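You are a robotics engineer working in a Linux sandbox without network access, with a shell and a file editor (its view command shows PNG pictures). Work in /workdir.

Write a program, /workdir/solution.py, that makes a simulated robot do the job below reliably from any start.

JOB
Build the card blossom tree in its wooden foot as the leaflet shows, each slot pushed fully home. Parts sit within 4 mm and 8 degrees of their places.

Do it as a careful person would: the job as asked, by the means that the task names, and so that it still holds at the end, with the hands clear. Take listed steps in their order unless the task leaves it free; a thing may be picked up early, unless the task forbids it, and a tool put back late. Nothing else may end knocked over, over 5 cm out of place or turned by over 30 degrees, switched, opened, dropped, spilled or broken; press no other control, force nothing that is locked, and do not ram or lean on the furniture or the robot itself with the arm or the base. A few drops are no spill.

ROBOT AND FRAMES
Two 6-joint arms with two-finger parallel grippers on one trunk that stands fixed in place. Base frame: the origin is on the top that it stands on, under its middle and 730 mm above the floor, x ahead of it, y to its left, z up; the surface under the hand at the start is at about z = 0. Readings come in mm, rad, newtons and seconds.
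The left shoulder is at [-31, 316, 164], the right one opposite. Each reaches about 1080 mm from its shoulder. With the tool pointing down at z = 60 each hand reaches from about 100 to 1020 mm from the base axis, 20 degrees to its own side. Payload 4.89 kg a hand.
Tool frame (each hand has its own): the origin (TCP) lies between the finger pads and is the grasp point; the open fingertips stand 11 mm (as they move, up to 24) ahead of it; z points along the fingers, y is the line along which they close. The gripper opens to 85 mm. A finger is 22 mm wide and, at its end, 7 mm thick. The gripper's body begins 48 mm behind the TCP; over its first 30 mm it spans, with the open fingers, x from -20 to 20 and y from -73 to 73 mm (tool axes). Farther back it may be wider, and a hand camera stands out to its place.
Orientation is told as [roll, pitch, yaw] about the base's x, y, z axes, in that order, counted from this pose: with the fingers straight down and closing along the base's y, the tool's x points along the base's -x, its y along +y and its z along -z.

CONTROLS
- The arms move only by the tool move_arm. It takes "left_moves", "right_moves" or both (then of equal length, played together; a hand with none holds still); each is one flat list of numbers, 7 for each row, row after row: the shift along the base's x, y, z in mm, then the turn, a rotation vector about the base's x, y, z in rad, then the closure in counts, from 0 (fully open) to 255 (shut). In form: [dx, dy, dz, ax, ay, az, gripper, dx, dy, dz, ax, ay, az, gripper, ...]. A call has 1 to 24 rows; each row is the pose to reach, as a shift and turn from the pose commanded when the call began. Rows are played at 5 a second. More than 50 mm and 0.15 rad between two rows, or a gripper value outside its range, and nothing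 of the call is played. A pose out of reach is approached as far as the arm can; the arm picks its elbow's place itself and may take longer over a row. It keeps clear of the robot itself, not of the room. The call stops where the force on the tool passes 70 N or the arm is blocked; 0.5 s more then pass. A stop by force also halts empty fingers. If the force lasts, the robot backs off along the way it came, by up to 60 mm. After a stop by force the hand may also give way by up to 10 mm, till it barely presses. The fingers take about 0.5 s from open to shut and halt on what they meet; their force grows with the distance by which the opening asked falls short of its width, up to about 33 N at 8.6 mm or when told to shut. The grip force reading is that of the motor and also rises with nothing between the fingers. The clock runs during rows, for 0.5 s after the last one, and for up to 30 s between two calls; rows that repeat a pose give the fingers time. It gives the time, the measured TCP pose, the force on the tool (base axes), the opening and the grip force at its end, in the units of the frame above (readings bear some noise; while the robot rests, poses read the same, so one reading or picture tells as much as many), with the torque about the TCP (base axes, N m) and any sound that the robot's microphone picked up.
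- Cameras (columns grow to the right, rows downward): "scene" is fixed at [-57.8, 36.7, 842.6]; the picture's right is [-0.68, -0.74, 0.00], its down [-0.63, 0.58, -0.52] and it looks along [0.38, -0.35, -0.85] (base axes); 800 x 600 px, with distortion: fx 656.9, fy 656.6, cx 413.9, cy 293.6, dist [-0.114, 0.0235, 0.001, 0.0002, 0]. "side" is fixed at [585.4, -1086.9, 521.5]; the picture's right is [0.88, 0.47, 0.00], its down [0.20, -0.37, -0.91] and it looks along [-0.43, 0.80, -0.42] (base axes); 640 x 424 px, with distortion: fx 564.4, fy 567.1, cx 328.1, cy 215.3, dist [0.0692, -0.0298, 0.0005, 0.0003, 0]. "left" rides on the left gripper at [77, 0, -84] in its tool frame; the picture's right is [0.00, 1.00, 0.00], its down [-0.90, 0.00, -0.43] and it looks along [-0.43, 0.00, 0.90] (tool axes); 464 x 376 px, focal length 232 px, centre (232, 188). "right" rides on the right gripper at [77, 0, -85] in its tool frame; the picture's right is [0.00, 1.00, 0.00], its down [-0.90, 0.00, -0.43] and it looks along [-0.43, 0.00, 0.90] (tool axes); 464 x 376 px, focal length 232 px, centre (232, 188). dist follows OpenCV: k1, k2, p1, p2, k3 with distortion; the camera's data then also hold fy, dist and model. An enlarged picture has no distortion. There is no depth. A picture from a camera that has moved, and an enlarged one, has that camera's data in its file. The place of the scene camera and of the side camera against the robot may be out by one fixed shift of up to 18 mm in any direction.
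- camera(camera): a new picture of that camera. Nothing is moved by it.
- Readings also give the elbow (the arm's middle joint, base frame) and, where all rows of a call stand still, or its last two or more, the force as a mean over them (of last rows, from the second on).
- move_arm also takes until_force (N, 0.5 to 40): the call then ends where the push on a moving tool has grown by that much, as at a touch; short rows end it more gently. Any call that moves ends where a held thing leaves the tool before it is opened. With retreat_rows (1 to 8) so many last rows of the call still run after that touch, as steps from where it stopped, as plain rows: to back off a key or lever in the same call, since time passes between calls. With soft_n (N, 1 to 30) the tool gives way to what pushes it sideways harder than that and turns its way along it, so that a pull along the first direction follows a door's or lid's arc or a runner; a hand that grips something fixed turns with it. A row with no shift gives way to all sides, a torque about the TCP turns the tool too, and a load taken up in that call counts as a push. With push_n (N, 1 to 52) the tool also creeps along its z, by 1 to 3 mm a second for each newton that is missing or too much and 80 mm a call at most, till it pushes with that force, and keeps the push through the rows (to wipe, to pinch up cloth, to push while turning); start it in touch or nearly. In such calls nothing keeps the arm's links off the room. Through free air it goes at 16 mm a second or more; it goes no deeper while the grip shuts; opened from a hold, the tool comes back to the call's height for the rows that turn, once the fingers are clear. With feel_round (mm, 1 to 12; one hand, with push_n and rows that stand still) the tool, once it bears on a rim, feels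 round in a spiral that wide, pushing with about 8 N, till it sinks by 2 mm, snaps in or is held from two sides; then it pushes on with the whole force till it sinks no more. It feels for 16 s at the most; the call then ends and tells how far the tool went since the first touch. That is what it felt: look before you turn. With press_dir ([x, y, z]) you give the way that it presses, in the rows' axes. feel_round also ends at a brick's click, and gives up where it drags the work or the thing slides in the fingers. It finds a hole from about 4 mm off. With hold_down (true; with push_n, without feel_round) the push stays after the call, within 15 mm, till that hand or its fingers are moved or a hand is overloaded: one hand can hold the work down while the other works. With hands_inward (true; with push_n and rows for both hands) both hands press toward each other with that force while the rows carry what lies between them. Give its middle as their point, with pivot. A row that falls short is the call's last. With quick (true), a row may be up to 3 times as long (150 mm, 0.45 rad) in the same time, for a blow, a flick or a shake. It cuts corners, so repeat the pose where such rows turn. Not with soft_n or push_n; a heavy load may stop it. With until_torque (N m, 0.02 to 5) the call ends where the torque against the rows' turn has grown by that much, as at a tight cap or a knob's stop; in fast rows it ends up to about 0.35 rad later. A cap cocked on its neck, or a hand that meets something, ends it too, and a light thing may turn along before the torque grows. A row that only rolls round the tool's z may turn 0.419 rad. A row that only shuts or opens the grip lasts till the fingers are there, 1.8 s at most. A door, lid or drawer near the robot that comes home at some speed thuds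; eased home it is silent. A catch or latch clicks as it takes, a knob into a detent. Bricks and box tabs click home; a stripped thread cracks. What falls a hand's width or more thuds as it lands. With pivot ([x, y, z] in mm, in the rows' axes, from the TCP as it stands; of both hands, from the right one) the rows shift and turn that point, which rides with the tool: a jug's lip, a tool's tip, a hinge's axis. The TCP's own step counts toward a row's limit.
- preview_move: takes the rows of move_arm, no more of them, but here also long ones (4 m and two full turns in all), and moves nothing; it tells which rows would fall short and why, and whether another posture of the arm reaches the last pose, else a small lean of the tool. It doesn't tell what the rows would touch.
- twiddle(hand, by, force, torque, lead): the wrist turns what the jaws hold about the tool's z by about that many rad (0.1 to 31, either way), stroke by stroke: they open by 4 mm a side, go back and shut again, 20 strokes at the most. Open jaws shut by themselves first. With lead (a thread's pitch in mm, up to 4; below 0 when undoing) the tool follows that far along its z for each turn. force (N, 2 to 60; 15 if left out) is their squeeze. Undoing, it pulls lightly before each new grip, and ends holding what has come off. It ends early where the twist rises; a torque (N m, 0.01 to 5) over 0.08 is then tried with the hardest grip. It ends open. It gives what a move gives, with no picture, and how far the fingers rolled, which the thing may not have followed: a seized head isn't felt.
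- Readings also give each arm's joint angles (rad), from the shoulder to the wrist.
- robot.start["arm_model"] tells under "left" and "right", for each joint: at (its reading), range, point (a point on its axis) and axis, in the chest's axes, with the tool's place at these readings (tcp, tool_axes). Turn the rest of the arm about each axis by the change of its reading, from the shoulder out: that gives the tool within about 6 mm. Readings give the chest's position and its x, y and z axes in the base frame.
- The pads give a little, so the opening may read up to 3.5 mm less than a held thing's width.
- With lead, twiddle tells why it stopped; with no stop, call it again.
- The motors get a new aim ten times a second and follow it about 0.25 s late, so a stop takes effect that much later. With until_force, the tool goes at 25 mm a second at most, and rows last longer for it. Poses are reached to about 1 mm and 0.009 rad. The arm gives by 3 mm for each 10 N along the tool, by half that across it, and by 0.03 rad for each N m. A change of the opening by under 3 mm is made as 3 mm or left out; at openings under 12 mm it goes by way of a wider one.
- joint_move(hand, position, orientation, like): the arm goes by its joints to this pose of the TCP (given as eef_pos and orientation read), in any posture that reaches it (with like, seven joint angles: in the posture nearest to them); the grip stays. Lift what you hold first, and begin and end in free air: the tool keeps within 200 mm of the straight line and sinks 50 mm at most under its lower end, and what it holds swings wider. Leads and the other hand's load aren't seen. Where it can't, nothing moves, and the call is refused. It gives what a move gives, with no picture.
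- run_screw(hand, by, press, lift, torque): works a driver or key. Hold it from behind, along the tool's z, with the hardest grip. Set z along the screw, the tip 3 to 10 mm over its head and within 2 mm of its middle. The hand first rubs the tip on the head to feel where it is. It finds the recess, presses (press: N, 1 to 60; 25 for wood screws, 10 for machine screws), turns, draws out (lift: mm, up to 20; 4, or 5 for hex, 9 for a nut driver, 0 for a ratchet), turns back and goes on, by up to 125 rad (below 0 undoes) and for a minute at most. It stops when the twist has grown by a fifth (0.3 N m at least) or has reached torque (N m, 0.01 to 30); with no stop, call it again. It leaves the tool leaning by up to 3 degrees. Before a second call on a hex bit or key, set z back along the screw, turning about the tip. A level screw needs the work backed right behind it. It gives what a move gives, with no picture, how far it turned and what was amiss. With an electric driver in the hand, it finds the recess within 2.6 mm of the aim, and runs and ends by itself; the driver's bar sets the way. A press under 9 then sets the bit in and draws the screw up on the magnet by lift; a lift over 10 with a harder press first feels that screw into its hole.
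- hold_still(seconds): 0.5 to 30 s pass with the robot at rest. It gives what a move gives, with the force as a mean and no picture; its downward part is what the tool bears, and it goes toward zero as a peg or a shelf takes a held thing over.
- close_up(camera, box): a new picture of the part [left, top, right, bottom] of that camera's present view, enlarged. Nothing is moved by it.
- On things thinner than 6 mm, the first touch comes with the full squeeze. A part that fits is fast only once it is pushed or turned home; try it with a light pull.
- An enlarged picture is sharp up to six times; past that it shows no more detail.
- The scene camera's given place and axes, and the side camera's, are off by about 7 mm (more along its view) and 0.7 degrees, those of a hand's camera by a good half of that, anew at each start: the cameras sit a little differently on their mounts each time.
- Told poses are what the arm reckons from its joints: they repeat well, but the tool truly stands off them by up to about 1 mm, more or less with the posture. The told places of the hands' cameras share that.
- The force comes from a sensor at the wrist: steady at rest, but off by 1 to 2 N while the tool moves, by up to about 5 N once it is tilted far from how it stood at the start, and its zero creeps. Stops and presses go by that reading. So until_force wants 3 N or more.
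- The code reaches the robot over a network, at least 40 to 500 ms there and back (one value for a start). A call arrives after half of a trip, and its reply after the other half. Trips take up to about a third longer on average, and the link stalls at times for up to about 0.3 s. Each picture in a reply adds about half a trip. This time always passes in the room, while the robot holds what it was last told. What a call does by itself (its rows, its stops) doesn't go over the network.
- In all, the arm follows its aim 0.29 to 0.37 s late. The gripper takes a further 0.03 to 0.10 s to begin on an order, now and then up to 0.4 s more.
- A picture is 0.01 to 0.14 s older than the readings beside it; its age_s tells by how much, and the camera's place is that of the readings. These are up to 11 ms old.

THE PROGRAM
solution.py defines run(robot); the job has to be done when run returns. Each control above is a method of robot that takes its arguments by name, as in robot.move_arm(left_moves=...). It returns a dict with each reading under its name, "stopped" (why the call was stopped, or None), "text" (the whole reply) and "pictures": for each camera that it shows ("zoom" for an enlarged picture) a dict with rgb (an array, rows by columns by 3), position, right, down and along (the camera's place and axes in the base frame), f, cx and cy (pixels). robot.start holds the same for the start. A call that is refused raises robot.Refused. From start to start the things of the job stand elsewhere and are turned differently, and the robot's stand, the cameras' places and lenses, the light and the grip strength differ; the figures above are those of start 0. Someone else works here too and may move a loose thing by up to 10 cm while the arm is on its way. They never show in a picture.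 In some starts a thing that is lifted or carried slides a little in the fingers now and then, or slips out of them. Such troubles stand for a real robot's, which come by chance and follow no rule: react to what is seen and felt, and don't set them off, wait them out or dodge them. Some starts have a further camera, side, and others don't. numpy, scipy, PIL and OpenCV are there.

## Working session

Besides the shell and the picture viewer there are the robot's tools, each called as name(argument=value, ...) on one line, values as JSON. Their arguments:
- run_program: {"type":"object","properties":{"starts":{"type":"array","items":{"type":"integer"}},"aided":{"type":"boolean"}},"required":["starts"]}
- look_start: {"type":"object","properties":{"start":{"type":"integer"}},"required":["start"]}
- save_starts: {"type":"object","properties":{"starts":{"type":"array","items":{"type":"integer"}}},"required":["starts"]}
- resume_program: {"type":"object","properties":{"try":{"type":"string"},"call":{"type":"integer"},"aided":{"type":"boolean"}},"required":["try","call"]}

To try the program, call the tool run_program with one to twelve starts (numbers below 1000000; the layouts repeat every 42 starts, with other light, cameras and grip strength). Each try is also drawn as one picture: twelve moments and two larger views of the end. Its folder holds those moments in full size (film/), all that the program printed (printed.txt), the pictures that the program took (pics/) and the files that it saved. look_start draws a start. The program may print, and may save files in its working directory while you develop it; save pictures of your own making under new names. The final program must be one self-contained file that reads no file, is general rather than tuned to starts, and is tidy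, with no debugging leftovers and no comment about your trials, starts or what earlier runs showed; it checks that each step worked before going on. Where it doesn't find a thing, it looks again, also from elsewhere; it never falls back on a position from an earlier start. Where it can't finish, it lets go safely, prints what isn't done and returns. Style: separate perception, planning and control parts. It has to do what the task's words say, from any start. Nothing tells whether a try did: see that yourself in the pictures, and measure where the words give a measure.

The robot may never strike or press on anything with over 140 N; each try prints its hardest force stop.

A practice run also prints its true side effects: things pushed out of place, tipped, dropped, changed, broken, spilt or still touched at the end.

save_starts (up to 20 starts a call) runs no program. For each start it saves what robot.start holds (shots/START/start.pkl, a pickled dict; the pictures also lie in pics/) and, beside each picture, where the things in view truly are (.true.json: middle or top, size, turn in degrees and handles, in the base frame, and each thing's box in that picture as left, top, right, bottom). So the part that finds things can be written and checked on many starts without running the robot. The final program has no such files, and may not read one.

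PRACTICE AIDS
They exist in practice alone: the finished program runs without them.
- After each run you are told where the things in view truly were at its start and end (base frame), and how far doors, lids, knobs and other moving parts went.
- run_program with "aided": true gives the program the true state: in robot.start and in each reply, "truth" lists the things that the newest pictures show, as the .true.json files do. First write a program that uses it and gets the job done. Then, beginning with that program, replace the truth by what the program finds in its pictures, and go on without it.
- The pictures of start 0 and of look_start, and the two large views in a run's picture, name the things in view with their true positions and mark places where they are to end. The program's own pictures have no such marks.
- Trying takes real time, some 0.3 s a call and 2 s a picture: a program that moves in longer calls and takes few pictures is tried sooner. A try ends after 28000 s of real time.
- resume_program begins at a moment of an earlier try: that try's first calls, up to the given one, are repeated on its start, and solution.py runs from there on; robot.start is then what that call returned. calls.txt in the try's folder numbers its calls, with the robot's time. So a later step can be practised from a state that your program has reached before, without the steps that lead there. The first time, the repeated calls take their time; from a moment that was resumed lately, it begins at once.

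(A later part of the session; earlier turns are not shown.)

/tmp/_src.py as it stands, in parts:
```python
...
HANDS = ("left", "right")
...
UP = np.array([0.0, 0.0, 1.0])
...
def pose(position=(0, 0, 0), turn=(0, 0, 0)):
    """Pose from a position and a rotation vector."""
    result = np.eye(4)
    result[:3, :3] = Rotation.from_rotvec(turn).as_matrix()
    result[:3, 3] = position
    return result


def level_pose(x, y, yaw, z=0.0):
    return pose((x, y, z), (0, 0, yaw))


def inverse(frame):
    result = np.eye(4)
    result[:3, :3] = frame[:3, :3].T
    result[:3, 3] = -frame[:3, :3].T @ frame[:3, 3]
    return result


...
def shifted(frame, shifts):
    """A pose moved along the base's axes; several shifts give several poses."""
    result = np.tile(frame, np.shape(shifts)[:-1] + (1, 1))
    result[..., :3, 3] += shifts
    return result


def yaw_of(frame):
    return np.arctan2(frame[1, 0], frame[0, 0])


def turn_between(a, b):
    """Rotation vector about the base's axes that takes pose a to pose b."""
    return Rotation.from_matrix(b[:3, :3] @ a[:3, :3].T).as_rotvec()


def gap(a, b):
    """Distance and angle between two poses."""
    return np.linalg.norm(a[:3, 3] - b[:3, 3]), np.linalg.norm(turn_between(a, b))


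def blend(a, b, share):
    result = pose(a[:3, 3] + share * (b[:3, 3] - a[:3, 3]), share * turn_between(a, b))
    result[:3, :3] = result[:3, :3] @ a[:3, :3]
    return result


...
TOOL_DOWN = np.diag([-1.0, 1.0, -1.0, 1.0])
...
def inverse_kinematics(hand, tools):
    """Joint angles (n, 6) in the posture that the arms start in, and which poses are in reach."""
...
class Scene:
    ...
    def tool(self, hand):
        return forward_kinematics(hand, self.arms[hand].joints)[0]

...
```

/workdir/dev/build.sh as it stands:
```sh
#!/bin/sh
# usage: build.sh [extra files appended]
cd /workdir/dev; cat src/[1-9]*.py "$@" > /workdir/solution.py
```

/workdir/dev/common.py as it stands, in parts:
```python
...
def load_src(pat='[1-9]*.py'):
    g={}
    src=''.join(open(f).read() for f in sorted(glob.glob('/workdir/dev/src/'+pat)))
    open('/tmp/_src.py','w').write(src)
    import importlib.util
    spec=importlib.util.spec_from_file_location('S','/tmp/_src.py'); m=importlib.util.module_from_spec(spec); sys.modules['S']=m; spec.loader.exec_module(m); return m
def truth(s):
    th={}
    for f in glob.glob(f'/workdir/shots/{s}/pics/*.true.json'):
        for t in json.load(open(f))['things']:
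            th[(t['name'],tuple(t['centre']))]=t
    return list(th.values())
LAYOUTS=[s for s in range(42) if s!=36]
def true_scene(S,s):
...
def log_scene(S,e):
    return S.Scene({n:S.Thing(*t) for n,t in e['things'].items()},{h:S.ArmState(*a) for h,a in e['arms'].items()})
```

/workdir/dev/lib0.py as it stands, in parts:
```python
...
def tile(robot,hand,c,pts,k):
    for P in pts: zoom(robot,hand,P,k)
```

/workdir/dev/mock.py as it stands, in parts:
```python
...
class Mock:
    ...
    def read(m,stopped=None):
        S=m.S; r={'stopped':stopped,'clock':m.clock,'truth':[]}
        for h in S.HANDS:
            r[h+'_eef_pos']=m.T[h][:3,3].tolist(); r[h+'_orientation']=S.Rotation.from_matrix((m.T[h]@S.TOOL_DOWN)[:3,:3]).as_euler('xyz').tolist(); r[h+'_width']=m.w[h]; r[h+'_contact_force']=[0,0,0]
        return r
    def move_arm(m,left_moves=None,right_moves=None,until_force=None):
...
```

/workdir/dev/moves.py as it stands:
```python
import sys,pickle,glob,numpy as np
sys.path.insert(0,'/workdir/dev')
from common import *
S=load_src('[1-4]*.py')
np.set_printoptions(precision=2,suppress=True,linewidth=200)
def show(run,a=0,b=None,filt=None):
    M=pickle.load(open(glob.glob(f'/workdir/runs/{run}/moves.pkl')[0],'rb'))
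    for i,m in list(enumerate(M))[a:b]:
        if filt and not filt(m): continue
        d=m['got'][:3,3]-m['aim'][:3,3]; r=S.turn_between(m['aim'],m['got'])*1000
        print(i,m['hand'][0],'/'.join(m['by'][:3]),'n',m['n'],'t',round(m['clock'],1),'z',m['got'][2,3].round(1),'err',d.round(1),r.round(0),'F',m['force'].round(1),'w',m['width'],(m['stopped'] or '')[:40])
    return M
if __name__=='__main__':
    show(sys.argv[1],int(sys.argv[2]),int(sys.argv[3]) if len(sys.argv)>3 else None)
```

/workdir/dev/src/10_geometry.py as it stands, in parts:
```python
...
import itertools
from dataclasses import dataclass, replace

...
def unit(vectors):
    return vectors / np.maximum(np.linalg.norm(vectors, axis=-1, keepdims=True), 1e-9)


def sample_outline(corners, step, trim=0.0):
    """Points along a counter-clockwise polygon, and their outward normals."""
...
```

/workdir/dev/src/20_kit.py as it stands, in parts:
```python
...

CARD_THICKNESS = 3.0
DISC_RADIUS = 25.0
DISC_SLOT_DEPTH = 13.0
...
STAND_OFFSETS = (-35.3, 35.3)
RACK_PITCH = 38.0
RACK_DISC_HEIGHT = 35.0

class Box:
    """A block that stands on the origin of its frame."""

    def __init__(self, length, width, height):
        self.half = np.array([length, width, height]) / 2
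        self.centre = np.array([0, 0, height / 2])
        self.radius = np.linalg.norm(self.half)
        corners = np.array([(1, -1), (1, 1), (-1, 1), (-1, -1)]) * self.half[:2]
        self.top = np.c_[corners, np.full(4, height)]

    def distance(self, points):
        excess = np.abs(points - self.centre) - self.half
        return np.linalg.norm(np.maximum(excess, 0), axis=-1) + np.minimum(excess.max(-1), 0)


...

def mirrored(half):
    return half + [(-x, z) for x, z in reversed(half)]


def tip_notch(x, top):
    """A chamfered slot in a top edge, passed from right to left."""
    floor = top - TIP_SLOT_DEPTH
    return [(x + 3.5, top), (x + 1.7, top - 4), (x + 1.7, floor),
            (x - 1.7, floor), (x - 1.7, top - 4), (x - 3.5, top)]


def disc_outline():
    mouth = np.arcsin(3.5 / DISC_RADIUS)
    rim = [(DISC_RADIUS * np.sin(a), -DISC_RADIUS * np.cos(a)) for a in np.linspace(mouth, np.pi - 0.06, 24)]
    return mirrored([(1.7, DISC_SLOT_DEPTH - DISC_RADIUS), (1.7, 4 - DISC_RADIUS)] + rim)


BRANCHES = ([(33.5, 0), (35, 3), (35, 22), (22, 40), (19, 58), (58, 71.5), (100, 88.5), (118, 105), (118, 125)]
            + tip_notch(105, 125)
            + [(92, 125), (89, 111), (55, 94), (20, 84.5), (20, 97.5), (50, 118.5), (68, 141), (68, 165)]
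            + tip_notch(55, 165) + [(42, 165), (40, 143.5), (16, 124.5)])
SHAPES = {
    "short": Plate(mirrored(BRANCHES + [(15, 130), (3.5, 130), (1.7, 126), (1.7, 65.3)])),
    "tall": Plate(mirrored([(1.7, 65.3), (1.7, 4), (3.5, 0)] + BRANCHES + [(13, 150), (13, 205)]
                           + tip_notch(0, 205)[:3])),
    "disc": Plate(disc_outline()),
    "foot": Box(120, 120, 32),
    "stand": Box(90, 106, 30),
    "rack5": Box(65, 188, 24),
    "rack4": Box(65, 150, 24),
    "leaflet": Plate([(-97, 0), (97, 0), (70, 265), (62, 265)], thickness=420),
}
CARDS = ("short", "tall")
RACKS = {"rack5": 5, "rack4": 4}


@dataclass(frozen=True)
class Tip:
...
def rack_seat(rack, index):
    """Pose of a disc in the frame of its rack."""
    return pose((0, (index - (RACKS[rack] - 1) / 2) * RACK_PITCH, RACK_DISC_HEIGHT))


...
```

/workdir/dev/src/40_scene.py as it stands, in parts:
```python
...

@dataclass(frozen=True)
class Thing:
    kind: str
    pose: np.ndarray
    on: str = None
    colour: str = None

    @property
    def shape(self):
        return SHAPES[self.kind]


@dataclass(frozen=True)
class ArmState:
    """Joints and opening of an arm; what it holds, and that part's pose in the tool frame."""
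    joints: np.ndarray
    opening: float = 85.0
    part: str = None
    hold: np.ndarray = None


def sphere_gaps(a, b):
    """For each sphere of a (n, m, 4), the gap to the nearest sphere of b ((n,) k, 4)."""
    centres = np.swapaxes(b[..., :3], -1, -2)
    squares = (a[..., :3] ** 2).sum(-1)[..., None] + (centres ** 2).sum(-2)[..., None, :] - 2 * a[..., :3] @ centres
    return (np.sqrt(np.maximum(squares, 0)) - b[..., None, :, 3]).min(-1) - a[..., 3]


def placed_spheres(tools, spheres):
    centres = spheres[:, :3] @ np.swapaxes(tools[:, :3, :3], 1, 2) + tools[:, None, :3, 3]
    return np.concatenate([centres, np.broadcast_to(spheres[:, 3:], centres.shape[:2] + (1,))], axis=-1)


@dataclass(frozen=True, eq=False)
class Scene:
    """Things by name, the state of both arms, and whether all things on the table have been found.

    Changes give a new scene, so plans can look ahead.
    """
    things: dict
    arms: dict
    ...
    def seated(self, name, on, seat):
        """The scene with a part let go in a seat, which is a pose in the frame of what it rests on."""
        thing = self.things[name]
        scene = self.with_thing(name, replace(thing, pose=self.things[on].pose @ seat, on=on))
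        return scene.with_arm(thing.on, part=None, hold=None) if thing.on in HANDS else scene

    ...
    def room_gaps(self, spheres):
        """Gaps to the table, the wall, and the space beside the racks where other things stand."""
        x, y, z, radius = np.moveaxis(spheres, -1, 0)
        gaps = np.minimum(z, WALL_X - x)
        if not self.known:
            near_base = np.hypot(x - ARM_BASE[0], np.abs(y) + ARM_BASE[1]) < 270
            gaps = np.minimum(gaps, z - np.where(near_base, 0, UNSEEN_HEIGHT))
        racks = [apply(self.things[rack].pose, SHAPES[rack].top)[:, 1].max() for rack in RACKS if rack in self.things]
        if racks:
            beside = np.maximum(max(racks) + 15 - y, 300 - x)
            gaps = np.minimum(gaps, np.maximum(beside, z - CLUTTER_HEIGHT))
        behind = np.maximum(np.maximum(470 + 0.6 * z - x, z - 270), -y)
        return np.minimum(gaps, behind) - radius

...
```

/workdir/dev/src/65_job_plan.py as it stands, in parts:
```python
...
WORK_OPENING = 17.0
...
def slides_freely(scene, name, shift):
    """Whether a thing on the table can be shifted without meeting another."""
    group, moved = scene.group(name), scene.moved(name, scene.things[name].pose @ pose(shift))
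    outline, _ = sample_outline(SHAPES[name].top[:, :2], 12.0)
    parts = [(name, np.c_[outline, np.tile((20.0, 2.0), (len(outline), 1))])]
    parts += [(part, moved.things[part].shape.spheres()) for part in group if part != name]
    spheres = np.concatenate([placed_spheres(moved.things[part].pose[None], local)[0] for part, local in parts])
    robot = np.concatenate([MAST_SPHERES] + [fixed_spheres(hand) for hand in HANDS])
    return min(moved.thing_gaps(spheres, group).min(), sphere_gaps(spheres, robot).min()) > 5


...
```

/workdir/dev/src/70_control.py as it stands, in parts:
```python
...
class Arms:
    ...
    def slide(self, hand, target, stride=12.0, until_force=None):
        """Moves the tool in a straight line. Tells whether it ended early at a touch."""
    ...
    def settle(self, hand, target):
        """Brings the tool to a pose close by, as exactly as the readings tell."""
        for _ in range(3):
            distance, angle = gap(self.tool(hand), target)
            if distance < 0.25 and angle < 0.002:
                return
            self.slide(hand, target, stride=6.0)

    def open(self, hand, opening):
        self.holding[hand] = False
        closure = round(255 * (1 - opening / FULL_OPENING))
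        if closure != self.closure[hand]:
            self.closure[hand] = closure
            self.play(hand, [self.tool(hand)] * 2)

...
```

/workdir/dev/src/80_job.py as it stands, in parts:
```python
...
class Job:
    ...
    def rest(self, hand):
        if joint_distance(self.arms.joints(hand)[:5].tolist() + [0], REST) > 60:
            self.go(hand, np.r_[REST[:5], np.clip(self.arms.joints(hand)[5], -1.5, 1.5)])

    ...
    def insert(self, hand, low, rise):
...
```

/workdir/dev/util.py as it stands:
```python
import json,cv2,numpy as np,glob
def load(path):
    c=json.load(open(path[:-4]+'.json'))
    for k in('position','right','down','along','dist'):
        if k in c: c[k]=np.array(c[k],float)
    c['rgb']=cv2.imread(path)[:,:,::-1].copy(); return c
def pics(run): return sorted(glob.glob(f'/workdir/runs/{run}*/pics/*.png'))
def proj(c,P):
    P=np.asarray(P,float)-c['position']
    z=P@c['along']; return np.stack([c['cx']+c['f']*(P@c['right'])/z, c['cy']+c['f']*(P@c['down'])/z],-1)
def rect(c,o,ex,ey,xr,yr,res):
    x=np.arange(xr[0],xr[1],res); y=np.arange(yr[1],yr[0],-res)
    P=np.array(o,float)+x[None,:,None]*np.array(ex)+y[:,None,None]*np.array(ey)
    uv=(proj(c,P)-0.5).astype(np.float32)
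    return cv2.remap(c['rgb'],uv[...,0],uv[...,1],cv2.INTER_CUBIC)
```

View /tmp/a.png

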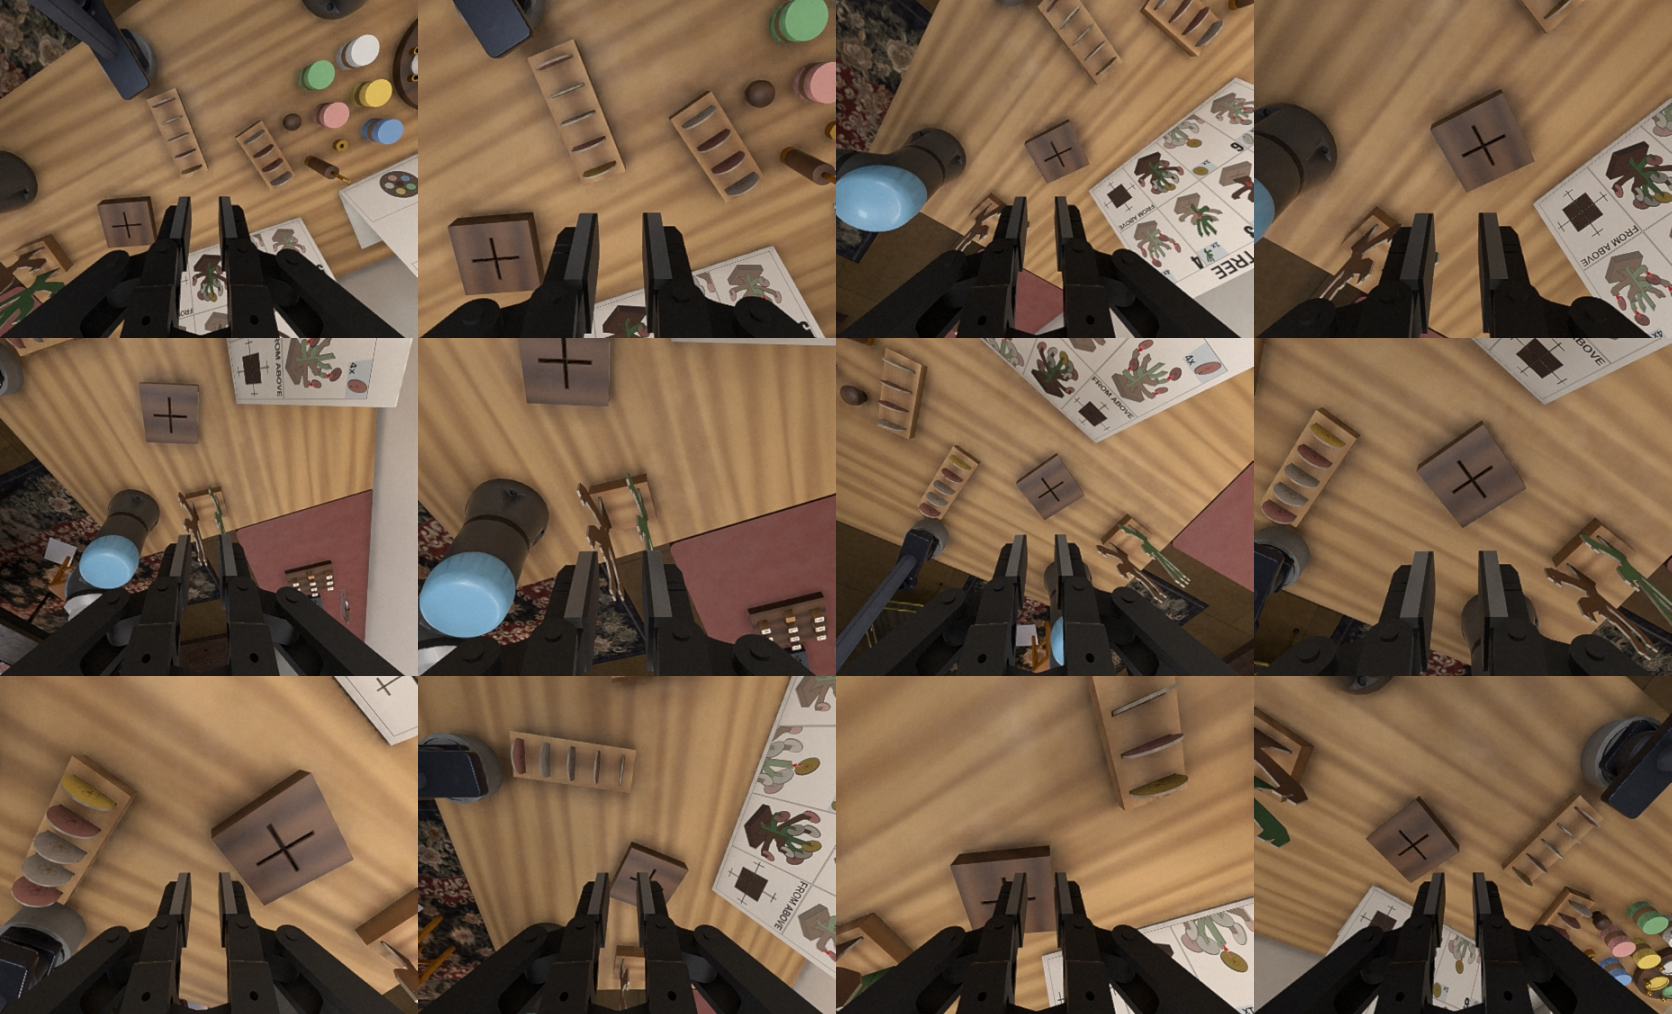

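View /tmp/b.png

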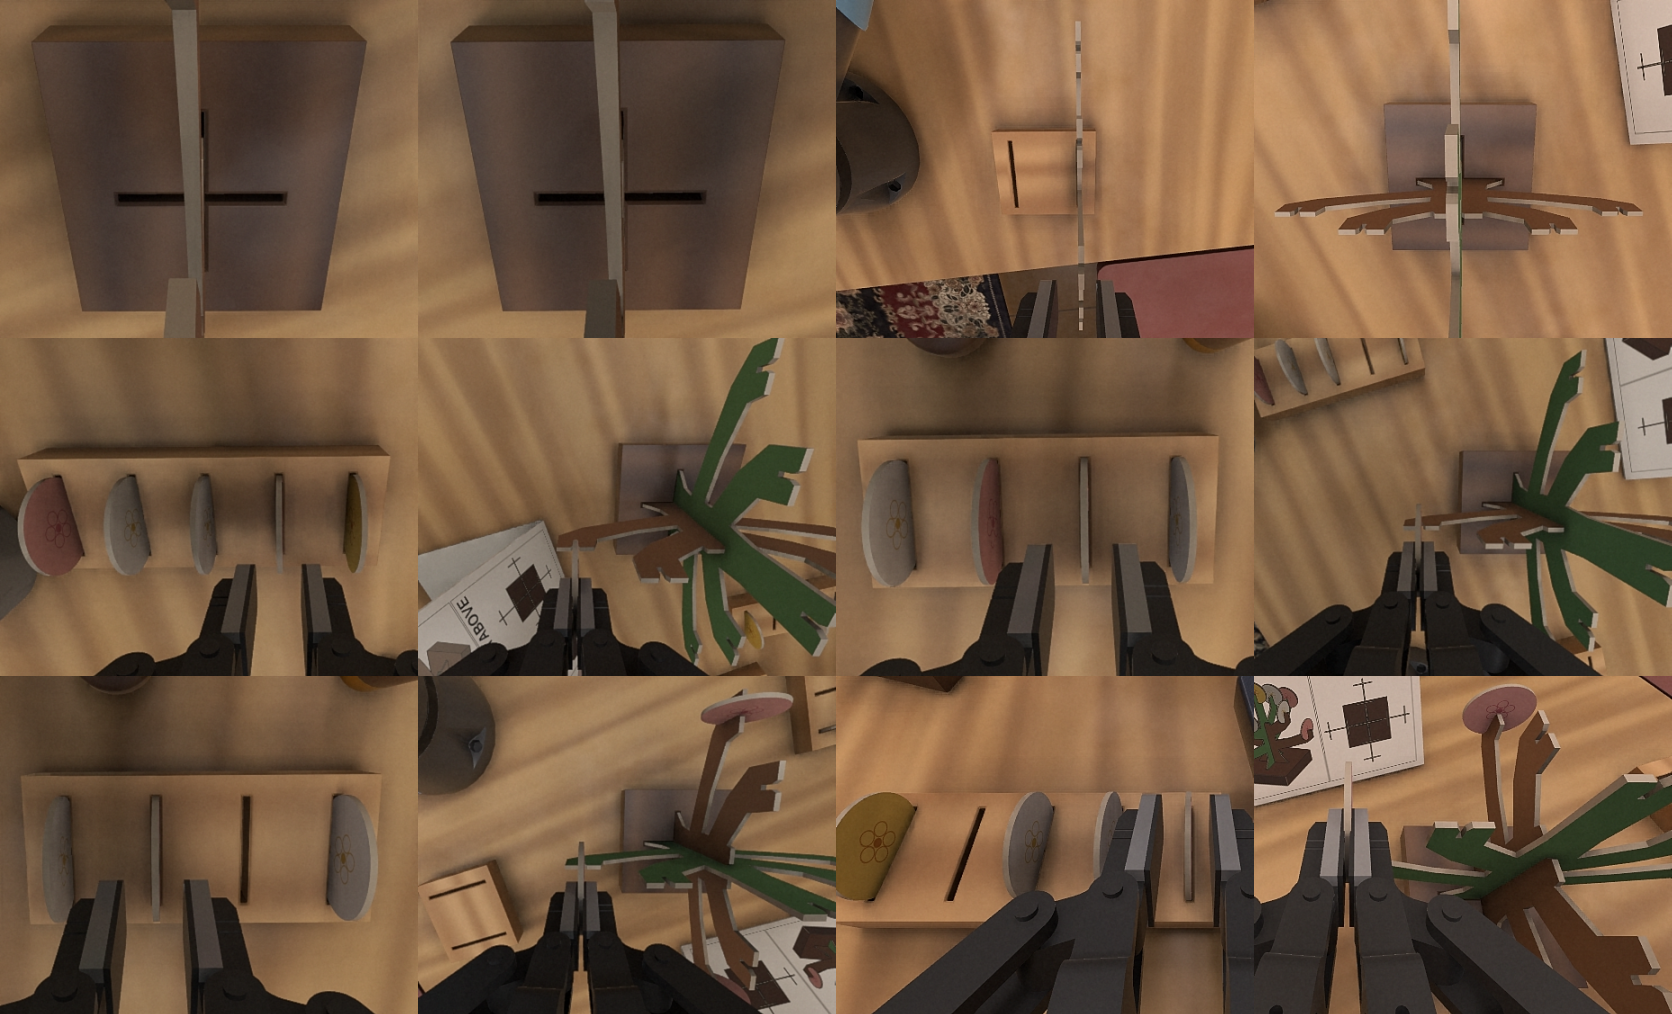

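```bash
cd /workdir; python - <<'EOF'
import sys; sys.path.insert(0,'/workdir/dev')
from moves import *
import collections
R=collections.defaultdict(list)
for s in LAYOUTS:
    sc,d=true_scene(S,s)
    for n in S.ROOTS: R[n].append([*sc.things[n].pose[:2,3],np.degrees(S.yaw_of(sc.things[n].pose))])
for n,v in R.items(): print(n,np.min(v,0),np.max(v,0))
print(np.array(R['leaflet']).T)
from util import *
c=load(pics('018_start27')[-8]); print({k:(v if k!='rgb' else v.shape) for k,v in c.items()})
print([t for t in truth(0) if t['name']=='leaflet'])
EOF
```

```text
foot [  52. -454. -164.] [370. -18. 177.]
stand [ 169.  -669.5 -126. ] [ 429. -203.  -58.]
rack5 [ 147.  -314.8 -116. ] [372.  119.2 -66. ]
rack4 [ 172.5  -179.25 -121.  ] [391.   247.25 -54.  ]
leaflet [ 475. -410.  -13.] [617.  -9.  11.]
[[ 573.  548.  508.  568.  475.  522.  530.  564.  577.  564.  560.  584.  559.  554.  535.  579.  544.  590.  602.  580.  560.  617.  580.  501.  560.  536.  570.  564.  583.  560.  558.  526.
   596.  587.  572.  510.  543.  568.  557.  613.  597.]
 [-308. -108. -371. -250. -181. -334. -405. -312. -175.  -24. -281.  -52. -231. -155.  -79.  -31. -203. -139. -101. -156. -300.  -49. -223. -263. -202. -320. -410.  -57. -214. -300.  -96. -345.
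  -163. -238. -161. -276. -167.   -9. -198. -293. -187.]
 [   4.    1.    6.  -10.    0.    0.   -1.   -1.    5.   -4.   -3.   -6.  -13.   -9.   -4.    5.    0.    6.    6.   11.    0.    1.   -6.   -8.   -8.   -5.    9.   -8.   -3.    0.    0.    7.
    -6.   -9.   10.    7.    3.   -5.    6.    0.    5.]]
{'position': array([ 314.7, -284.2,  351. ]), 'right': array([-0.4 , -0.92,  0.  ]), 'down': array([-0.9 ,  0.4 ,  0.19]), 'along': array([-0.17,  0.08, -0.98]), 'f': 327.1, 'cx': 313.3, 'cy': 199.1, 'age_s': 0.027, 'rgb': (376, 464, 3)}
[{'name': 'leaflet', 'centre': [573.0, -308.0, 133.0], 'size': [420.0, 193.0, 265.0], 'yaw': -86.0, 'tilt': 0, 'foot_top_z': [0.0, 265.0], 'box': [0, 163, 208, 357]}]
```

```bash
cd /workdir; cat runs/018_start27/pics/011_left.json; echo; python - <<'EOF'
import sys; sys.path.insert(0,'/workdir/dev')
from moves import *
from util import *
for r in ('018_start27','018_start14','018_start31'):
    L=pickle.load(open(f'/workdir/runs/{r}/log.pkl','rb')); P=[p for p in pics(r) if '/000_' not in p]
    for e,p in list(zip(L,P))[::12]:
        c=load(p); sc=log_scene(S,e); told=np.eye(4); told[:3]=np.c_[c['right'],c['down'],c['along'],c['position']]
        m=S.inverse(sc.tool(e['hand']))@told
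        print(r,e['hand'],m[:3,3],S.turn_between(S.CAMERA_MOUNT,m)*1000,c['f'])
EOF
```

```text
018_start27 left [ 76.61  -0.38 -84.27] [ 0.13 -0.2   0.94] 232.0
018_start27 left [ 77.52   0.25 -84.04] [0.82 2.33 1.9 ] 232.0
018_start27 left [ 76.43  -0.01 -84.25] [-1.01  1.59  0.39] 382.3
018_start27 left [ 76.12   0.05 -84.41] [-1.34 -0.04 -0.36] 498.6
018_start14 left [ 77.41  -0.65 -84.17] [ 1.45  2.34 -0.9 ] 232.0
018_start14 left [ 76.8   0.7 -83.9] [-0.77  2.56 -1.61] 232.0
018_start14 left [ 76.62  -0.78 -84.15] [ 2.2  -0.65 -0.93] 398.9
018_start31 left [ 76.59   0.29 -84.76] [ 0.44  2.08 -0.45] 232.0
018_start31 right [ 76.84  -0.26 -84.84] [-1.77  0.99  1.18] 232.0cat: runs/018_start27/pics/011_left.json: No such file or directory
```

```bash
cd /workdir && cat > dev/x_settle.py <<'EOF'

import pickle,time
def run(robot):
    job=Job(robot); arms=job.arms; np.set_printoptions(precision=1,suppress=True,linewidth=200)
    for hand in HANDS:
        arms.slide(hand, shifted(arms.tool(hand), 150 * UP), stride=30); arms.open(hand, WORK_OPENING)
    job.rest('right'); h='left'
    rng=np.random.default_rng(0); out=[]
    def raw(rows):
        arms.reading=robot.move_arm(left_moves=np.ravel(rows).tolist())
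    cmd=arms.tool(h)
    def to(tools,tag):
        nonlocal cmd
        raw([np.r_[t[:3,3]-cmd[:3,3],turn_between(cmd,t),204] for t in tools]); cmd=tools[-1]; rec(tag)
    def rec(tag): out.append((tag,arms.reading['clock'],cmd,arms.tool(h),arms.reading['left_joint angles']))
    for k in range(10):
        T=level_pose(rng.uniform(200,400),rng.uniform(-300,0),rng.uniform(-1.5,1.5),rng.uniform(330,380))@pose(turn=(0,rng.uniform(-.4,.4),0))@TOOL_DOWN
        d,a=gap(cmd,T); n=int(max(d/25,a/0.1))+2; n=min(n,23); c0=cmd
        if a/n>0.14: continue
        to([blend(c0,T,(i+1)/n) for i in range(n)],'far')
        for _ in range(3): arms.reading=robot.hold_still(seconds=0.5); rec('hold')
        to([cmd]*2,'same')
        for _ in range(2):
            to([shifted(cmd,rng.normal(0,0.7,3))@pose(turn=rng.normal(0,0.004,3))],'tiny')
            arms.reading=robot.hold_still(seconds=0.5); rec('hold')
        for _ in range(2):
            c0=cmd; to([shifted(c0,-2.0*(i+1)*UP) for i in range(6)],'down')
            arms.reading=robot.hold_still(seconds=0.5); rec('hold')
    pickle.dump(out,open('settle.pkl','wb'))
EOF
dev/build.sh stub_aided.py x_settle.py
```

```text
(no output)
```

run_program(starts=[40])

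```text
start 40: the program ran to its end; ended at 197 s after 137 calls; force stops 0; side effects: none; picture: runs/021_start40/film.png
truly, at the start (base frame, mm): tree foot middle [222.0, -351.0, 16.0], turned 177.0 degrees; short trunk card middle [159.0, -592.0, 93.0], turned -105.0 degrees; tall trunk card middle [227.0, -611.0, 113.0], turned -105.0 degrees; blossom disc middle [240.0, -202.0, 35.0], turned -78.0 degrees; blossom disc middle [277.0, -194.0, 35.0], turned -78.0 degrees; blossom disc middle [315.0, -186.0, 35.0], turned -78.0 degrees; blossom disc middle [352.0, -178.0, 35.0], turned -78.0 degrees; blossom disc middle [389.0, -170.0, 35.0], turned -78.0 degrees; blossom disc middle [130.0, -65.0, 35.0], turned -91.0 degrees; blossom disc middle [168.0, -65.0, 35.0], turned -91.0 degrees; blossom disc middle [206.0, -66.0, 35.0], turned -91.0 degrees; blossom disc middle [244.0, -66.0, 35.0], turned -91.0 degrees; leaflet middle [613.0, -293.0, 133.0], turned -90.0 degrees; middle post middle [375.0, 93.0, 72.0], turned 90.0 degrees; blossom rack middle [315.0, -186.0, 12.0], turned -78.0 degrees; caddy knob middle [265.0, 83.0, 19.0], turned 90.0 degrees
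truly, at the end (base frame, mm): tree foot middle [222.0, -351.0, 16.0], turned 177.0 degrees; short trunk card middle [159.0, -592.0, 93.0], turned -105.0 degrees; tall trunk card middle [227.0, -611.0, 113.0], turned -105.0 degrees; blossom disc middle [240.0, -202.0, 35.0], turned -78.0 degrees; blossom disc middle [277.0, -194.0, 35.0], turned -78.0 degrees; blossom disc middle [315.0, -186.0, 35.0], turned -78.0 degrees; blossom disc middle [352.0, -178.0, 35.0], turned -78.0 degrees; blossom disc middle [389.0, -170.0, 35.0], turned -78.0 degrees; blossom disc middle [130.0, -65.0, 35.0], turned -91.0 degrees; blossom disc middle [168.0, -65.0, 35.0], turned -91.0 degrees; blossom disc middle [206.0, -66.0, 35.0], turned -91.0 degrees; blossom disc middle [244.0, -66.0, 35.0], turned -91.0 degrees; leaflet middle [613.0, -293.0, 133.0], turned -90.0 degrees; blossom rack middle [315.0, -186.0, 12.0], turned -78.0 degrees; blossom rack middle [187.0, -66.0, 12.0], turned -91.0 degrees; middle post middle [375.0, 93.0, 72.0], turned 90.0 degrees
```

```bash
cd /workdir; python - <<'EOF'
import sys; sys.path.insert(0,'/workdir/dev')
from moves import *
np.set_printoptions(precision=1)
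O=pickle.load(open('runs/021_start40/settle.pkl','rb'))
for tag,t,c,g,q in O[:39]:
    dq=(S.inverse_kinematics('left',g)[0]-S.inverse_kinematics('left',c)[0])[0]*1000
    print(f'{tag:5s}{t:6.1f}',(g-c)[:3,3],S.turn_between(c,g)*1000,'dq',dq)
EOF
```

```text
far    19.3 [-0.6 -0.9  0.2] [-2.2 -2.4 -0.4] dq [ 1.7 -0.4  0.5  3.2  0.6  1.4]
hold   20.4 [-0.1 -0.3  0.5] [-4.5 -0.9  2.1] dq [-0.3 -2.9  3.9  5.3 -2.   1.3]
hold   21.6 [-0.1 -0.3  0.5] [-4.5 -0.9  2.1] dq [-0.3 -2.9  3.9  5.3 -2.   1.3]
hold   22.8 [-0.1 -0.3  0.5] [-4.5 -0.9  2.1] dq [-0.3 -2.9  3.9  5.3 -2.   1.3]
same   23.9 [-0.1 -0.3  0.5] [-4.5 -0.9  2.1] dq [-0.3 -2.9  3.9  5.3 -2.   1.3]
tiny   24.9 [ 0.5 -0.7 -0.2] [-0.2  3.4  0.4] dq [-1.   4.1 -6.8 -4.1 -2.7 -1.3]
hold   26.0 [ 0.4 -0.7 -0.2] [-0.2  3.4  0.4] dq [-0.8  4.  -6.6 -4.  -2.8 -1.1]
tiny   27.0 [-0.1 -0.5  0.1] [-4.7  5.  -0.3] dq [-1.7 -0.5  0.6  1.7 -6.1 -3.4]
hold   28.1 [-0.1 -0.5 -0. ] [-4.7  5.  -0.3] dq [-1.7 -0.6  1.   2.  -6.1 -3.4]
down   30.1 [ 0.  -0.3 -0.1] [-4.7  5.  -0.3] dq [-1.9 -1.2  2.2  2.6 -6.  -3.6]
hold   31.3 [ 0.  -0.4 -0. ] [-4.7  5.  -0.3] dq [-1.8 -0.8  1.2  2.1 -6.1 -3.6]
down   33.2 [ 0.1 -0.6  0.4] [-4.7  5.  -0.3] dq [-1.8  0.2 -1.4  0.4 -6.1 -3.5]
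hold   34.4 [ 0.1 -0.6  0.5] [-4.7  5.  -0.3] dq [-1.8  0.3 -1.8  0.1 -6.1 -3.5]
far    37.9 [-0.3 -0.2  0.2] [-5.2  2.9 -3.8] dq [-1.6 -2.5  3.6  5.3 -6.  -4.4]
hold   39.1 [-0.2 -0.1  0.3] [-3.4  2.4 -5.2] dq [-1.4 -2.   2.4  3.6 -5.  -5.9]
hold   40.3 [-0.2 -0.1  0.3] [-3.4  2.4 -5.2] dq [-1.4 -2.   2.4  3.6 -5.  -5.9]
hold   41.4 [-0.2 -0.1  0.3] [-3.4  2.4 -5.2] dq [-1.4 -2.   2.4  3.6 -5.  -5.9]
same   42.6 [-0.2 -0.1  0.3] [-3.4  2.4 -5.2] dq [-1.4 -2.   2.4  3.6 -5.  -5.9]
tiny   43.5 [ 0.4 -0.5  0.9] [-0.1  5.7  0.6] dq [-2.   2.  -6.5 -7.  -5.3 -0.3]
hold   44.7 [ 0.4 -0.5  0.9] [-0.1  5.7  0.6] dq [-2.   2.  -6.5 -7.  -5.3 -0.3]
tiny   45.6 [ 0.5 -0.9  0.3] [ 2.4 -2.4  3.2] dq [ 1.4  3.8 -5.9 -4.   4.1  4. ]
hold   46.8 [ 0.4 -1.   0.2] [ 2.4 -2.4  3.2] dq [ 1.7  4.  -5.9 -3.9  4.2  4.3]
down   48.7 [ 0.4 -0.9 -0.2] [ 2.4 -2.4  3.2] dq [ 1.6  3.8 -4.7 -2.8  4.2  4.2]
hold   49.9 [ 0.4 -0.8 -0. ] [ 2.4 -2.4  3.2] dq [ 1.5  3.5 -4.8 -3.1  4.2  4.1]
down   51.9 [ 0.4 -0.7  0.7] [ 1.5 -2.2  2.9] dq [ 1.2  2.6 -5.1 -3.6  3.4  3.6]
hold   53.0 [ 0.4 -0.7  0.7] [ 2.4 -2.4  3.2] dq [ 1.4  3.1 -6.  -4.8  4.1  4. ]
far    55.4 [0.4 0.1 0. ] [-4.8 -2.   6.2] dq [-1.5 -5.9 10.3 10.6 -2.4  4.4]
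hold   56.5 [-0.1 -0.4 -0.1] [-4.8 -2.   4.2] dq [-0.4 -4.7  8.7  9.9 -2.2  3.5]
hold   57.7 [-0.1 -0.4 -0.1] [-4.8 -2.   4.2] dq [-0.4 -4.7  8.7  9.9 -2.2  3.5]
hold   58.9 [-0.1 -0.4 -0.1] [-4.8 -2.   4.2] dq [-0.4 -4.7  8.7  9.9 -2.2  3.5]
same   60.0 [-0.1 -0.4 -0.1] [-4.8 -2.   4.2] dq [-0.4 -4.7  8.7  9.9 -2.2  3.5]
tiny   60.9 [-0.6  0.   0.1] [ 0.5 -5.4  3.4] dq [ 1.9 -3.6  5.6  6.6  3.2  6.4]
hold   62.1 [-0.6  0.  -0. ] [ 0.5 -5.4  3.4] dq [ 1.9 -3.7  6.   6.9  3.2  6.4]
tiny   63.0 [ 0.6 -0.4  0.4] [ 3.2 -2.7  2. ] dq [ 0.9  3.3 -6.8 -3.2  3.4  3.9]
hold   64.2 [ 0.7 -0.5  0.5] [ 3.2 -2.7  2. ] dq [ 0.9  3.9 -7.9 -3.8  3.4  3.9]
down   66.2 [ 0.8 -0.5  0.5] [ 3.2 -2.7  2. ] dq [ 0.8  3.8 -7.8 -3.7  3.4  3.7]
hold   67.3 [ 0.8 -0.4  0.6] [ 3.2 -2.7  2. ] dq [ 0.7  3.6 -7.7 -3.9  3.4  3.7]
down   69.3 [ 0.4 -0.6  0.5] [ 3.2 -2.7  2. ] dq [ 1.3  3.3 -6.9 -3.2  3.3  4.3]
hold   70.4 [ 0.4 -0.6  0.4] [ 3.2 -2.7  2. ] dq [ 1.3  3.2 -6.5 -2.9  3.3  4.3]
```

```bash
cd /workdir; python - <<'EOF'
import sys; sys.path.insert(0,'/workdir/dev')
from moves import *
np.set_printoptions(precision=1)
O=pickle.load(open('runs/021_start40/settle.pkl','rb'))
k=0
for i,(tag,t,c,g,q) in enumerate(O):
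    if tag=='tiny' and k<14:
        k+=1
        _,_,c0,g0,q0=O[i-1]; _,_,c1,g1,q1=O[i+1]
        print('cmd',(c1-c0)[:3,3],S.turn_between(c0,c1)*1000,' got',(g1-g0)[:3,3],S.turn_between(g0,g1)*1000,' err',(g1-c1)[:3,3],S.turn_between(c1,g1)*1000)
EOF
```

```text
cmd [0.3 0.9 0.7] [-4.3 -4.3  1.7]  got [0.7 0.5 0. ] [0. 0. 0.]  err [ 0.4 -0.7 -0.2] [-0.2  3.4  0.4]
cmd [ 0.  -1.6 -0.2] [-1.8 -5.8  0.9]  got [-0.4 -1.4  0. ] [-6.3 -4.2  0.3]  err [-0.1 -0.5 -0. ] [-4.7  5.  -0.3]
cmd [-0.5  0.2  0.6] [-2.1 -2.6  3.4]  got [ 0.1 -0.1  1.2] [1.2 0.8 9.3]  err [ 0.4 -0.5  0.9] [-0.1  5.7  0.6]
cmd [-0.3  0.2 -0.7] [ 1.3 -1.  -1.8]  got [-0.3 -0.4 -1.4] [ 3.8 -9.1  0.8]  err [ 0.4 -1.   0.2] [ 2.4 -2.4  3.2]
cmd [ 1.  -0.9  1.1] [-5.3  3.4  0.8]  got [ 0.5 -0.5  1.1] [0. 0. 0.]  err [-0.6  0.  -0. ] [ 0.5 -5.4  3.4]
cmd [-0.2  1.   1.4] [-7.   5.6  1.1]  got [1.1 0.5 1.9] [-4.4  8.2 -0.3]  err [ 0.7 -0.5  0.5] [ 3.2 -2.7  2. ]
cmd [ 0.3  0.5 -0.8] [-1.4 -1.6  5.2]  got [ 0.8  0.8 -0.9] [-5.1 -4.3  0.8]  err [ 0.4 -0.1  0.3] [-2.7  0.6 -1.9]
cmd [ 1.2 -0.3  0.2] [ 6.8 -0.8 -4.8]  got [ 0.5 -1.2  0. ] [10.9 -2.2 -0.6]  err [-0.3 -1.   0.1] [ 1.4 -0.8  2.2]
cmd [-0.4  1.3 -0.9] [ 1.   4.5 -0.1]  got [ 0.2  1.2 -0.1] [0. 0. 0.]  err [ 0.5 -0.4  0.8] [-0.5 -5.7  0.7]
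cmd [ 1.4  0.1 -0.4] [ 2.8 -3.6  5.2]  got [ 0.9  0.7 -1. ] [-0.  0.  8.]  err [0.  0.1 0.2] [-3.4 -2.1  3.6]
cmd [-0.2  1.1 -0.3] [ 0.3  1.6 -4.9]  got [-0.6  0.9  0. ] [0. 0. 0.]  err [-0.  -0.3  0.7] [-1.5 -3.   2.6]
cmd [ 0.1 -0.4 -0.9] [ 1.7  3.9 -5.7]  got [ 0.   0.2 -1.1] [ 6.5  5.3 -8.3]  err [-0.1  0.3  0.6] [ 3.3 -1.7  0. ]
cmd [ 0.4 -1.6  0.3] [2.1 0.1 1.1]  got [-0.2 -1.4  0.9] [0. 0. 0.]  err [-0.4 -0.1  0.8] [-4.  -0.2 -4.1]
cmd [ 0.1  0.5 -0.5] [-3.5  3.6 -5.2]  got [ 0.   0.1 -0.9] [0. 0. 0.]  err [-0.5 -0.5  0.4] [-0.5 -3.7  1.1]
```

```bash
cd /workdir
python - <<'EOF'
import re
p='/workdir/dev/src/20_kit.py'; s=open(p).read()
a=s.index('class Box:'); b=s.index('def mirrored(half)')
new='''@dataclass(frozen=True)
class Edges:
    """Points on the edges of a shape: their direction, and the normals of the two faces that meet there.

    A crease shows whenever one of its faces does; other edges show only against the background.
    """
    points: np.ndarray
    tangents: np.ndarray
    faces: np.ndarray
    creases: np.ndarray

    @classmethod
    def joined(cls, parts):
        return cls(*(np.concatenate(column) for column in zip(*(astuple(part) for part in parts))))

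    @classmethod
    def line(cls, a, b, faces, step, crease=True):
        a, b = np.array(a, float), np.array(b, float)
        count = max(1, round(np.linalg.norm(b - a) / step))
        return cls(a + np.outer((np.arange(count) + 0.5) / count, b - a), np.tile(unit(b - a), (count, 1)),
                   np.tile(np.array(faces, float), (count, 1, 1)), np.full(count, crease))


class Prism:
    """A counter-clockwise outline in the x-z plane of its frame, extruded along y."""

    BORDER = 80

    def __init__(self, outline, thickness=CARD_THICKNESS, step=4.0, marks=()):
        self.outline = np.array(outline, float)
        low, high = self.outline.min(0), self.outline.max(0)
        self.centre = np.insert(low + high, 1, 0) / 2
        self.half = np.insert(high - low, 1, thickness) / 2
        self.radius = np.hypot(np.linalg.norm(self.outline - self.centre[::2], axis=1).max(), thickness / 2)
        self.footprint = np.array([(1, -1, 0), (1, 1, 0), (-1, 1, 0), (-1, -1, 0)]) * self.half
        self.origin = np.floor(low) - self.BORDER
        size = np.ceil(high - low).astype(int) + 2 * self.BORDER
        inside = np.zeros(size[::-1], np.uint8)
        cv2.fillPoly(inside, [np.round((self.outline - self.origin) * 16).astype(np.int32)], 1, shift=4)
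        self.field = (cv2.distanceTransform(1 - inside, cv2.DIST_L2, 5)
                      - np.maximum(cv2.distanceTransform(inside, cv2.DIST_L2, 5) - 1, 0))
        self.edges = Edges.joined([*self.edge_lines(step), *marks])

    def edge_lines(self, step):
        corners, side = np.insert(self.outline, 1, 0, axis=1), np.array([0, self.half[1], 0])
        following = np.roll(corners, -1, axis=0)
        rims = np.cross(unit(side), unit(following - corners))
        for a, b, rim, last_rim in zip(corners, following, rims, np.roll(rims, 1, axis=0)):
            yield Edges.line(a - side, a + side, (last_rim, rim), step, crease=self.half[1] > CARD_THICKNESS)
            for face in (side, -side):
                yield Edges.line(a + face, b + face, (unit(face), rim), step)

    def outline_distance(self, flat_points):
        """Signed distance from the outline, below zero inside."""
        cells = np.round(flat_points - self.origin).astype(int)
        inner = np.clip(cells, 0, np.array(self.field.shape[::-1]) - 1)
        return self.field[inner[..., 1], inner[..., 0]] + np.abs(cells - inner).max(-1)

    def distance(self, points):
        flat = self.outline_distance(points[..., ::2])
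        across = np.abs(points[..., 1]) - self.half[1]
        return np.hypot(np.maximum(flat, 0), np.maximum(across, 0)) + np.minimum(np.maximum(flat, across), 0)

    def hides(self, eye, points, margin):
        """Which points the shape, grown by a margin, hides from an eye."""
        rays = eye - points
        rays = np.where(np.abs(rays) < 1e-6, 1e-6, rays)
        walls = (self.centre + np.outer((-1, 1), self.half + margin)[:, None] - points) / rays
        enter, leave = np.maximum(walls.min(0).max(1), 0), np.minimum(walls.max(0).min(1), 1)
        hidden = enter < leave
        shares = np.linspace(enter[hidden], leave[hidden], 16)[..., None]
        hidden[hidden] = self.outline_distance((points[hidden] + shares * rays[hidden])[..., ::2]).min(0) < margin
        return hidden

    def spheres(self):
        """Small spheres (x, y, z, radius) along the outline, for a card or disc that is carried."""
        flat, _ = sample_outline(self.outline, 14.0, trim=2.0)
        return np.c_[flat[:, 0], np.zeros(len(flat)), flat[:, 1], np.full(len(flat), 2.0)]


def block(length, width, height, slots):
    """A wooden block that stands on the origin, with slots in its top, each given by its two ends."""
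    marks = []
    for a, b in np.array(slots, float):
        a, b = np.r_[a, height], np.r_[b, height]
        across = SLOT_WIDTH / 2 * np.cross(UP, unit(b - a))
        marks += [Edges.line(a + side, b + side, (UP, UP), 4.0) for side in (across, -across)]
    outline = [(-length / 2, 0), (length / 2, 0), (length / 2, height), (-length / 2, height)]
    return Prism(outline, width, 6.0, marks)


def rack_offsets(rack):
    return (np.arange(RACKS[rack]) - (RACKS[rack] - 1) / 2) * RACK_PITCH


'''
s=s[:a]+new+s[b:]
a=s.index('SHAPES = {'); b=s.index('@dataclass(frozen=True)\nclass Tip')
s=s[:a]+'''SHAPES = {
    "short": Prism(mirrored(BRANCHES + [(15, 130), (3.5, 130), (1.7, 126), (1.7, 65.3)])),
    "tall": Prism(mirrored([(1.7, 65.3), (1.7, 4), (3.5, 0)] + BRANCHES + [(13, 150), (13, 205)]
                           + tip_notch(0, 205)[:3])),
    "disc": Prism(disc_outline()),
    "foot": block(120, 120, 32, [(4 * end, 35 * end) for end in np.array([(1, 0), (0, 1), (-1, 0), (0, -1)])]),
    "stand": block(90, 106, 30, [((-35, y), (35, y)) for y in STAND_OFFSETS]),
    "rack5": block(65, 188, 24, [((-22, y), (22, y)) for y in rack_offsets("rack5")]),
    "rack4": block(65, 150, 24, [((-22, y), (22, y)) for y in rack_offsets("rack4")]),
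    "leaflet": Prism([(-97, 0), (97, 0), (70, 265), (62, 265)], thickness=420, step=15.0),
}


'''+s[b:]
s=s.replace('CARD_THICKNESS = 3.0\n','CARDS = ("short", "tall")\nRACKS = {"rack5": 5, "rack4": 4}\nCARD_THICKNESS = 3.0\nSLOT_WIDTH = 3.5\n')
s=s.replace('pose((0, (index - (RACKS[rack] - 1) / 2) * RACK_PITCH, RACK_DISC_HEIGHT))','pose((0, rack_offsets(rack)[index], RACK_DISC_HEIGHT))')
open(p,'w').write(s)
p='/workdir/dev/src/10_geometry.py'; s=open(p).read(); s=s.replace('import dataclass, replace','import astuple, dataclass, replace'); open(p,'w').write(s)
p='/workdir/dev/src/40_scene.py'; s=open(p).read(); s=s.replace('SHAPES[rack].top','SHAPES[rack].footprint')
s=s.replace('''class Thing:
    kind: str
    pose: np.ndarray
    on: str = None
    colour: str = None
''','''class Thing:
    """A thing on the table, in a hand, or on another thing; seat is its due pose in that one's frame."""
    kind: str
    pose: np.ndarray
    on: str = None
    colour: str = None
    seat: np.ndarray = None
''').replace('pose=self.things[on].pose @ seat, on=on))','pose=self.things[on].pose @ seat, on=on, seat=seat))')
open(p,'w').write(s)
p='/workdir/dev/src/65_job_plan.py'; s=open(p).read(); s=s.replace('SHAPES[name].top[:, :2]','SHAPES[name].footprint[:, :2]'); open(p,'w').write(s)
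EOF
python - <<'EOF'
import sys; sys.path.insert(0,'/workdir/dev')
from common import *
S=load_src('[1-4]*.py')
for k,s in S.SHAPES.items():
    e=s.edges; o=s.outline; area=0.5*(o[:,0]*S.np.roll(o[:,1],-1)-o[:,1]*S.np.roll(o[:,0],-1)).sum()
    out=s.distance(e.points+1.2*e.faces[:,1])
    print(k,len(e.points),area,(out>0).mean())
EOF
```

```text
short 716 14480.82 0.9594972067039106
tall 808 16429.78 0.9616336633663366
disc 160 1907.1299916596552 0.9875
foot 244 3840.0 1.0
stand 224 2700.0 1.0
rack5 294 1560.0 1.0
rack4 248 1560.0 1.0
leaflet 218 26765.0 1.0
```

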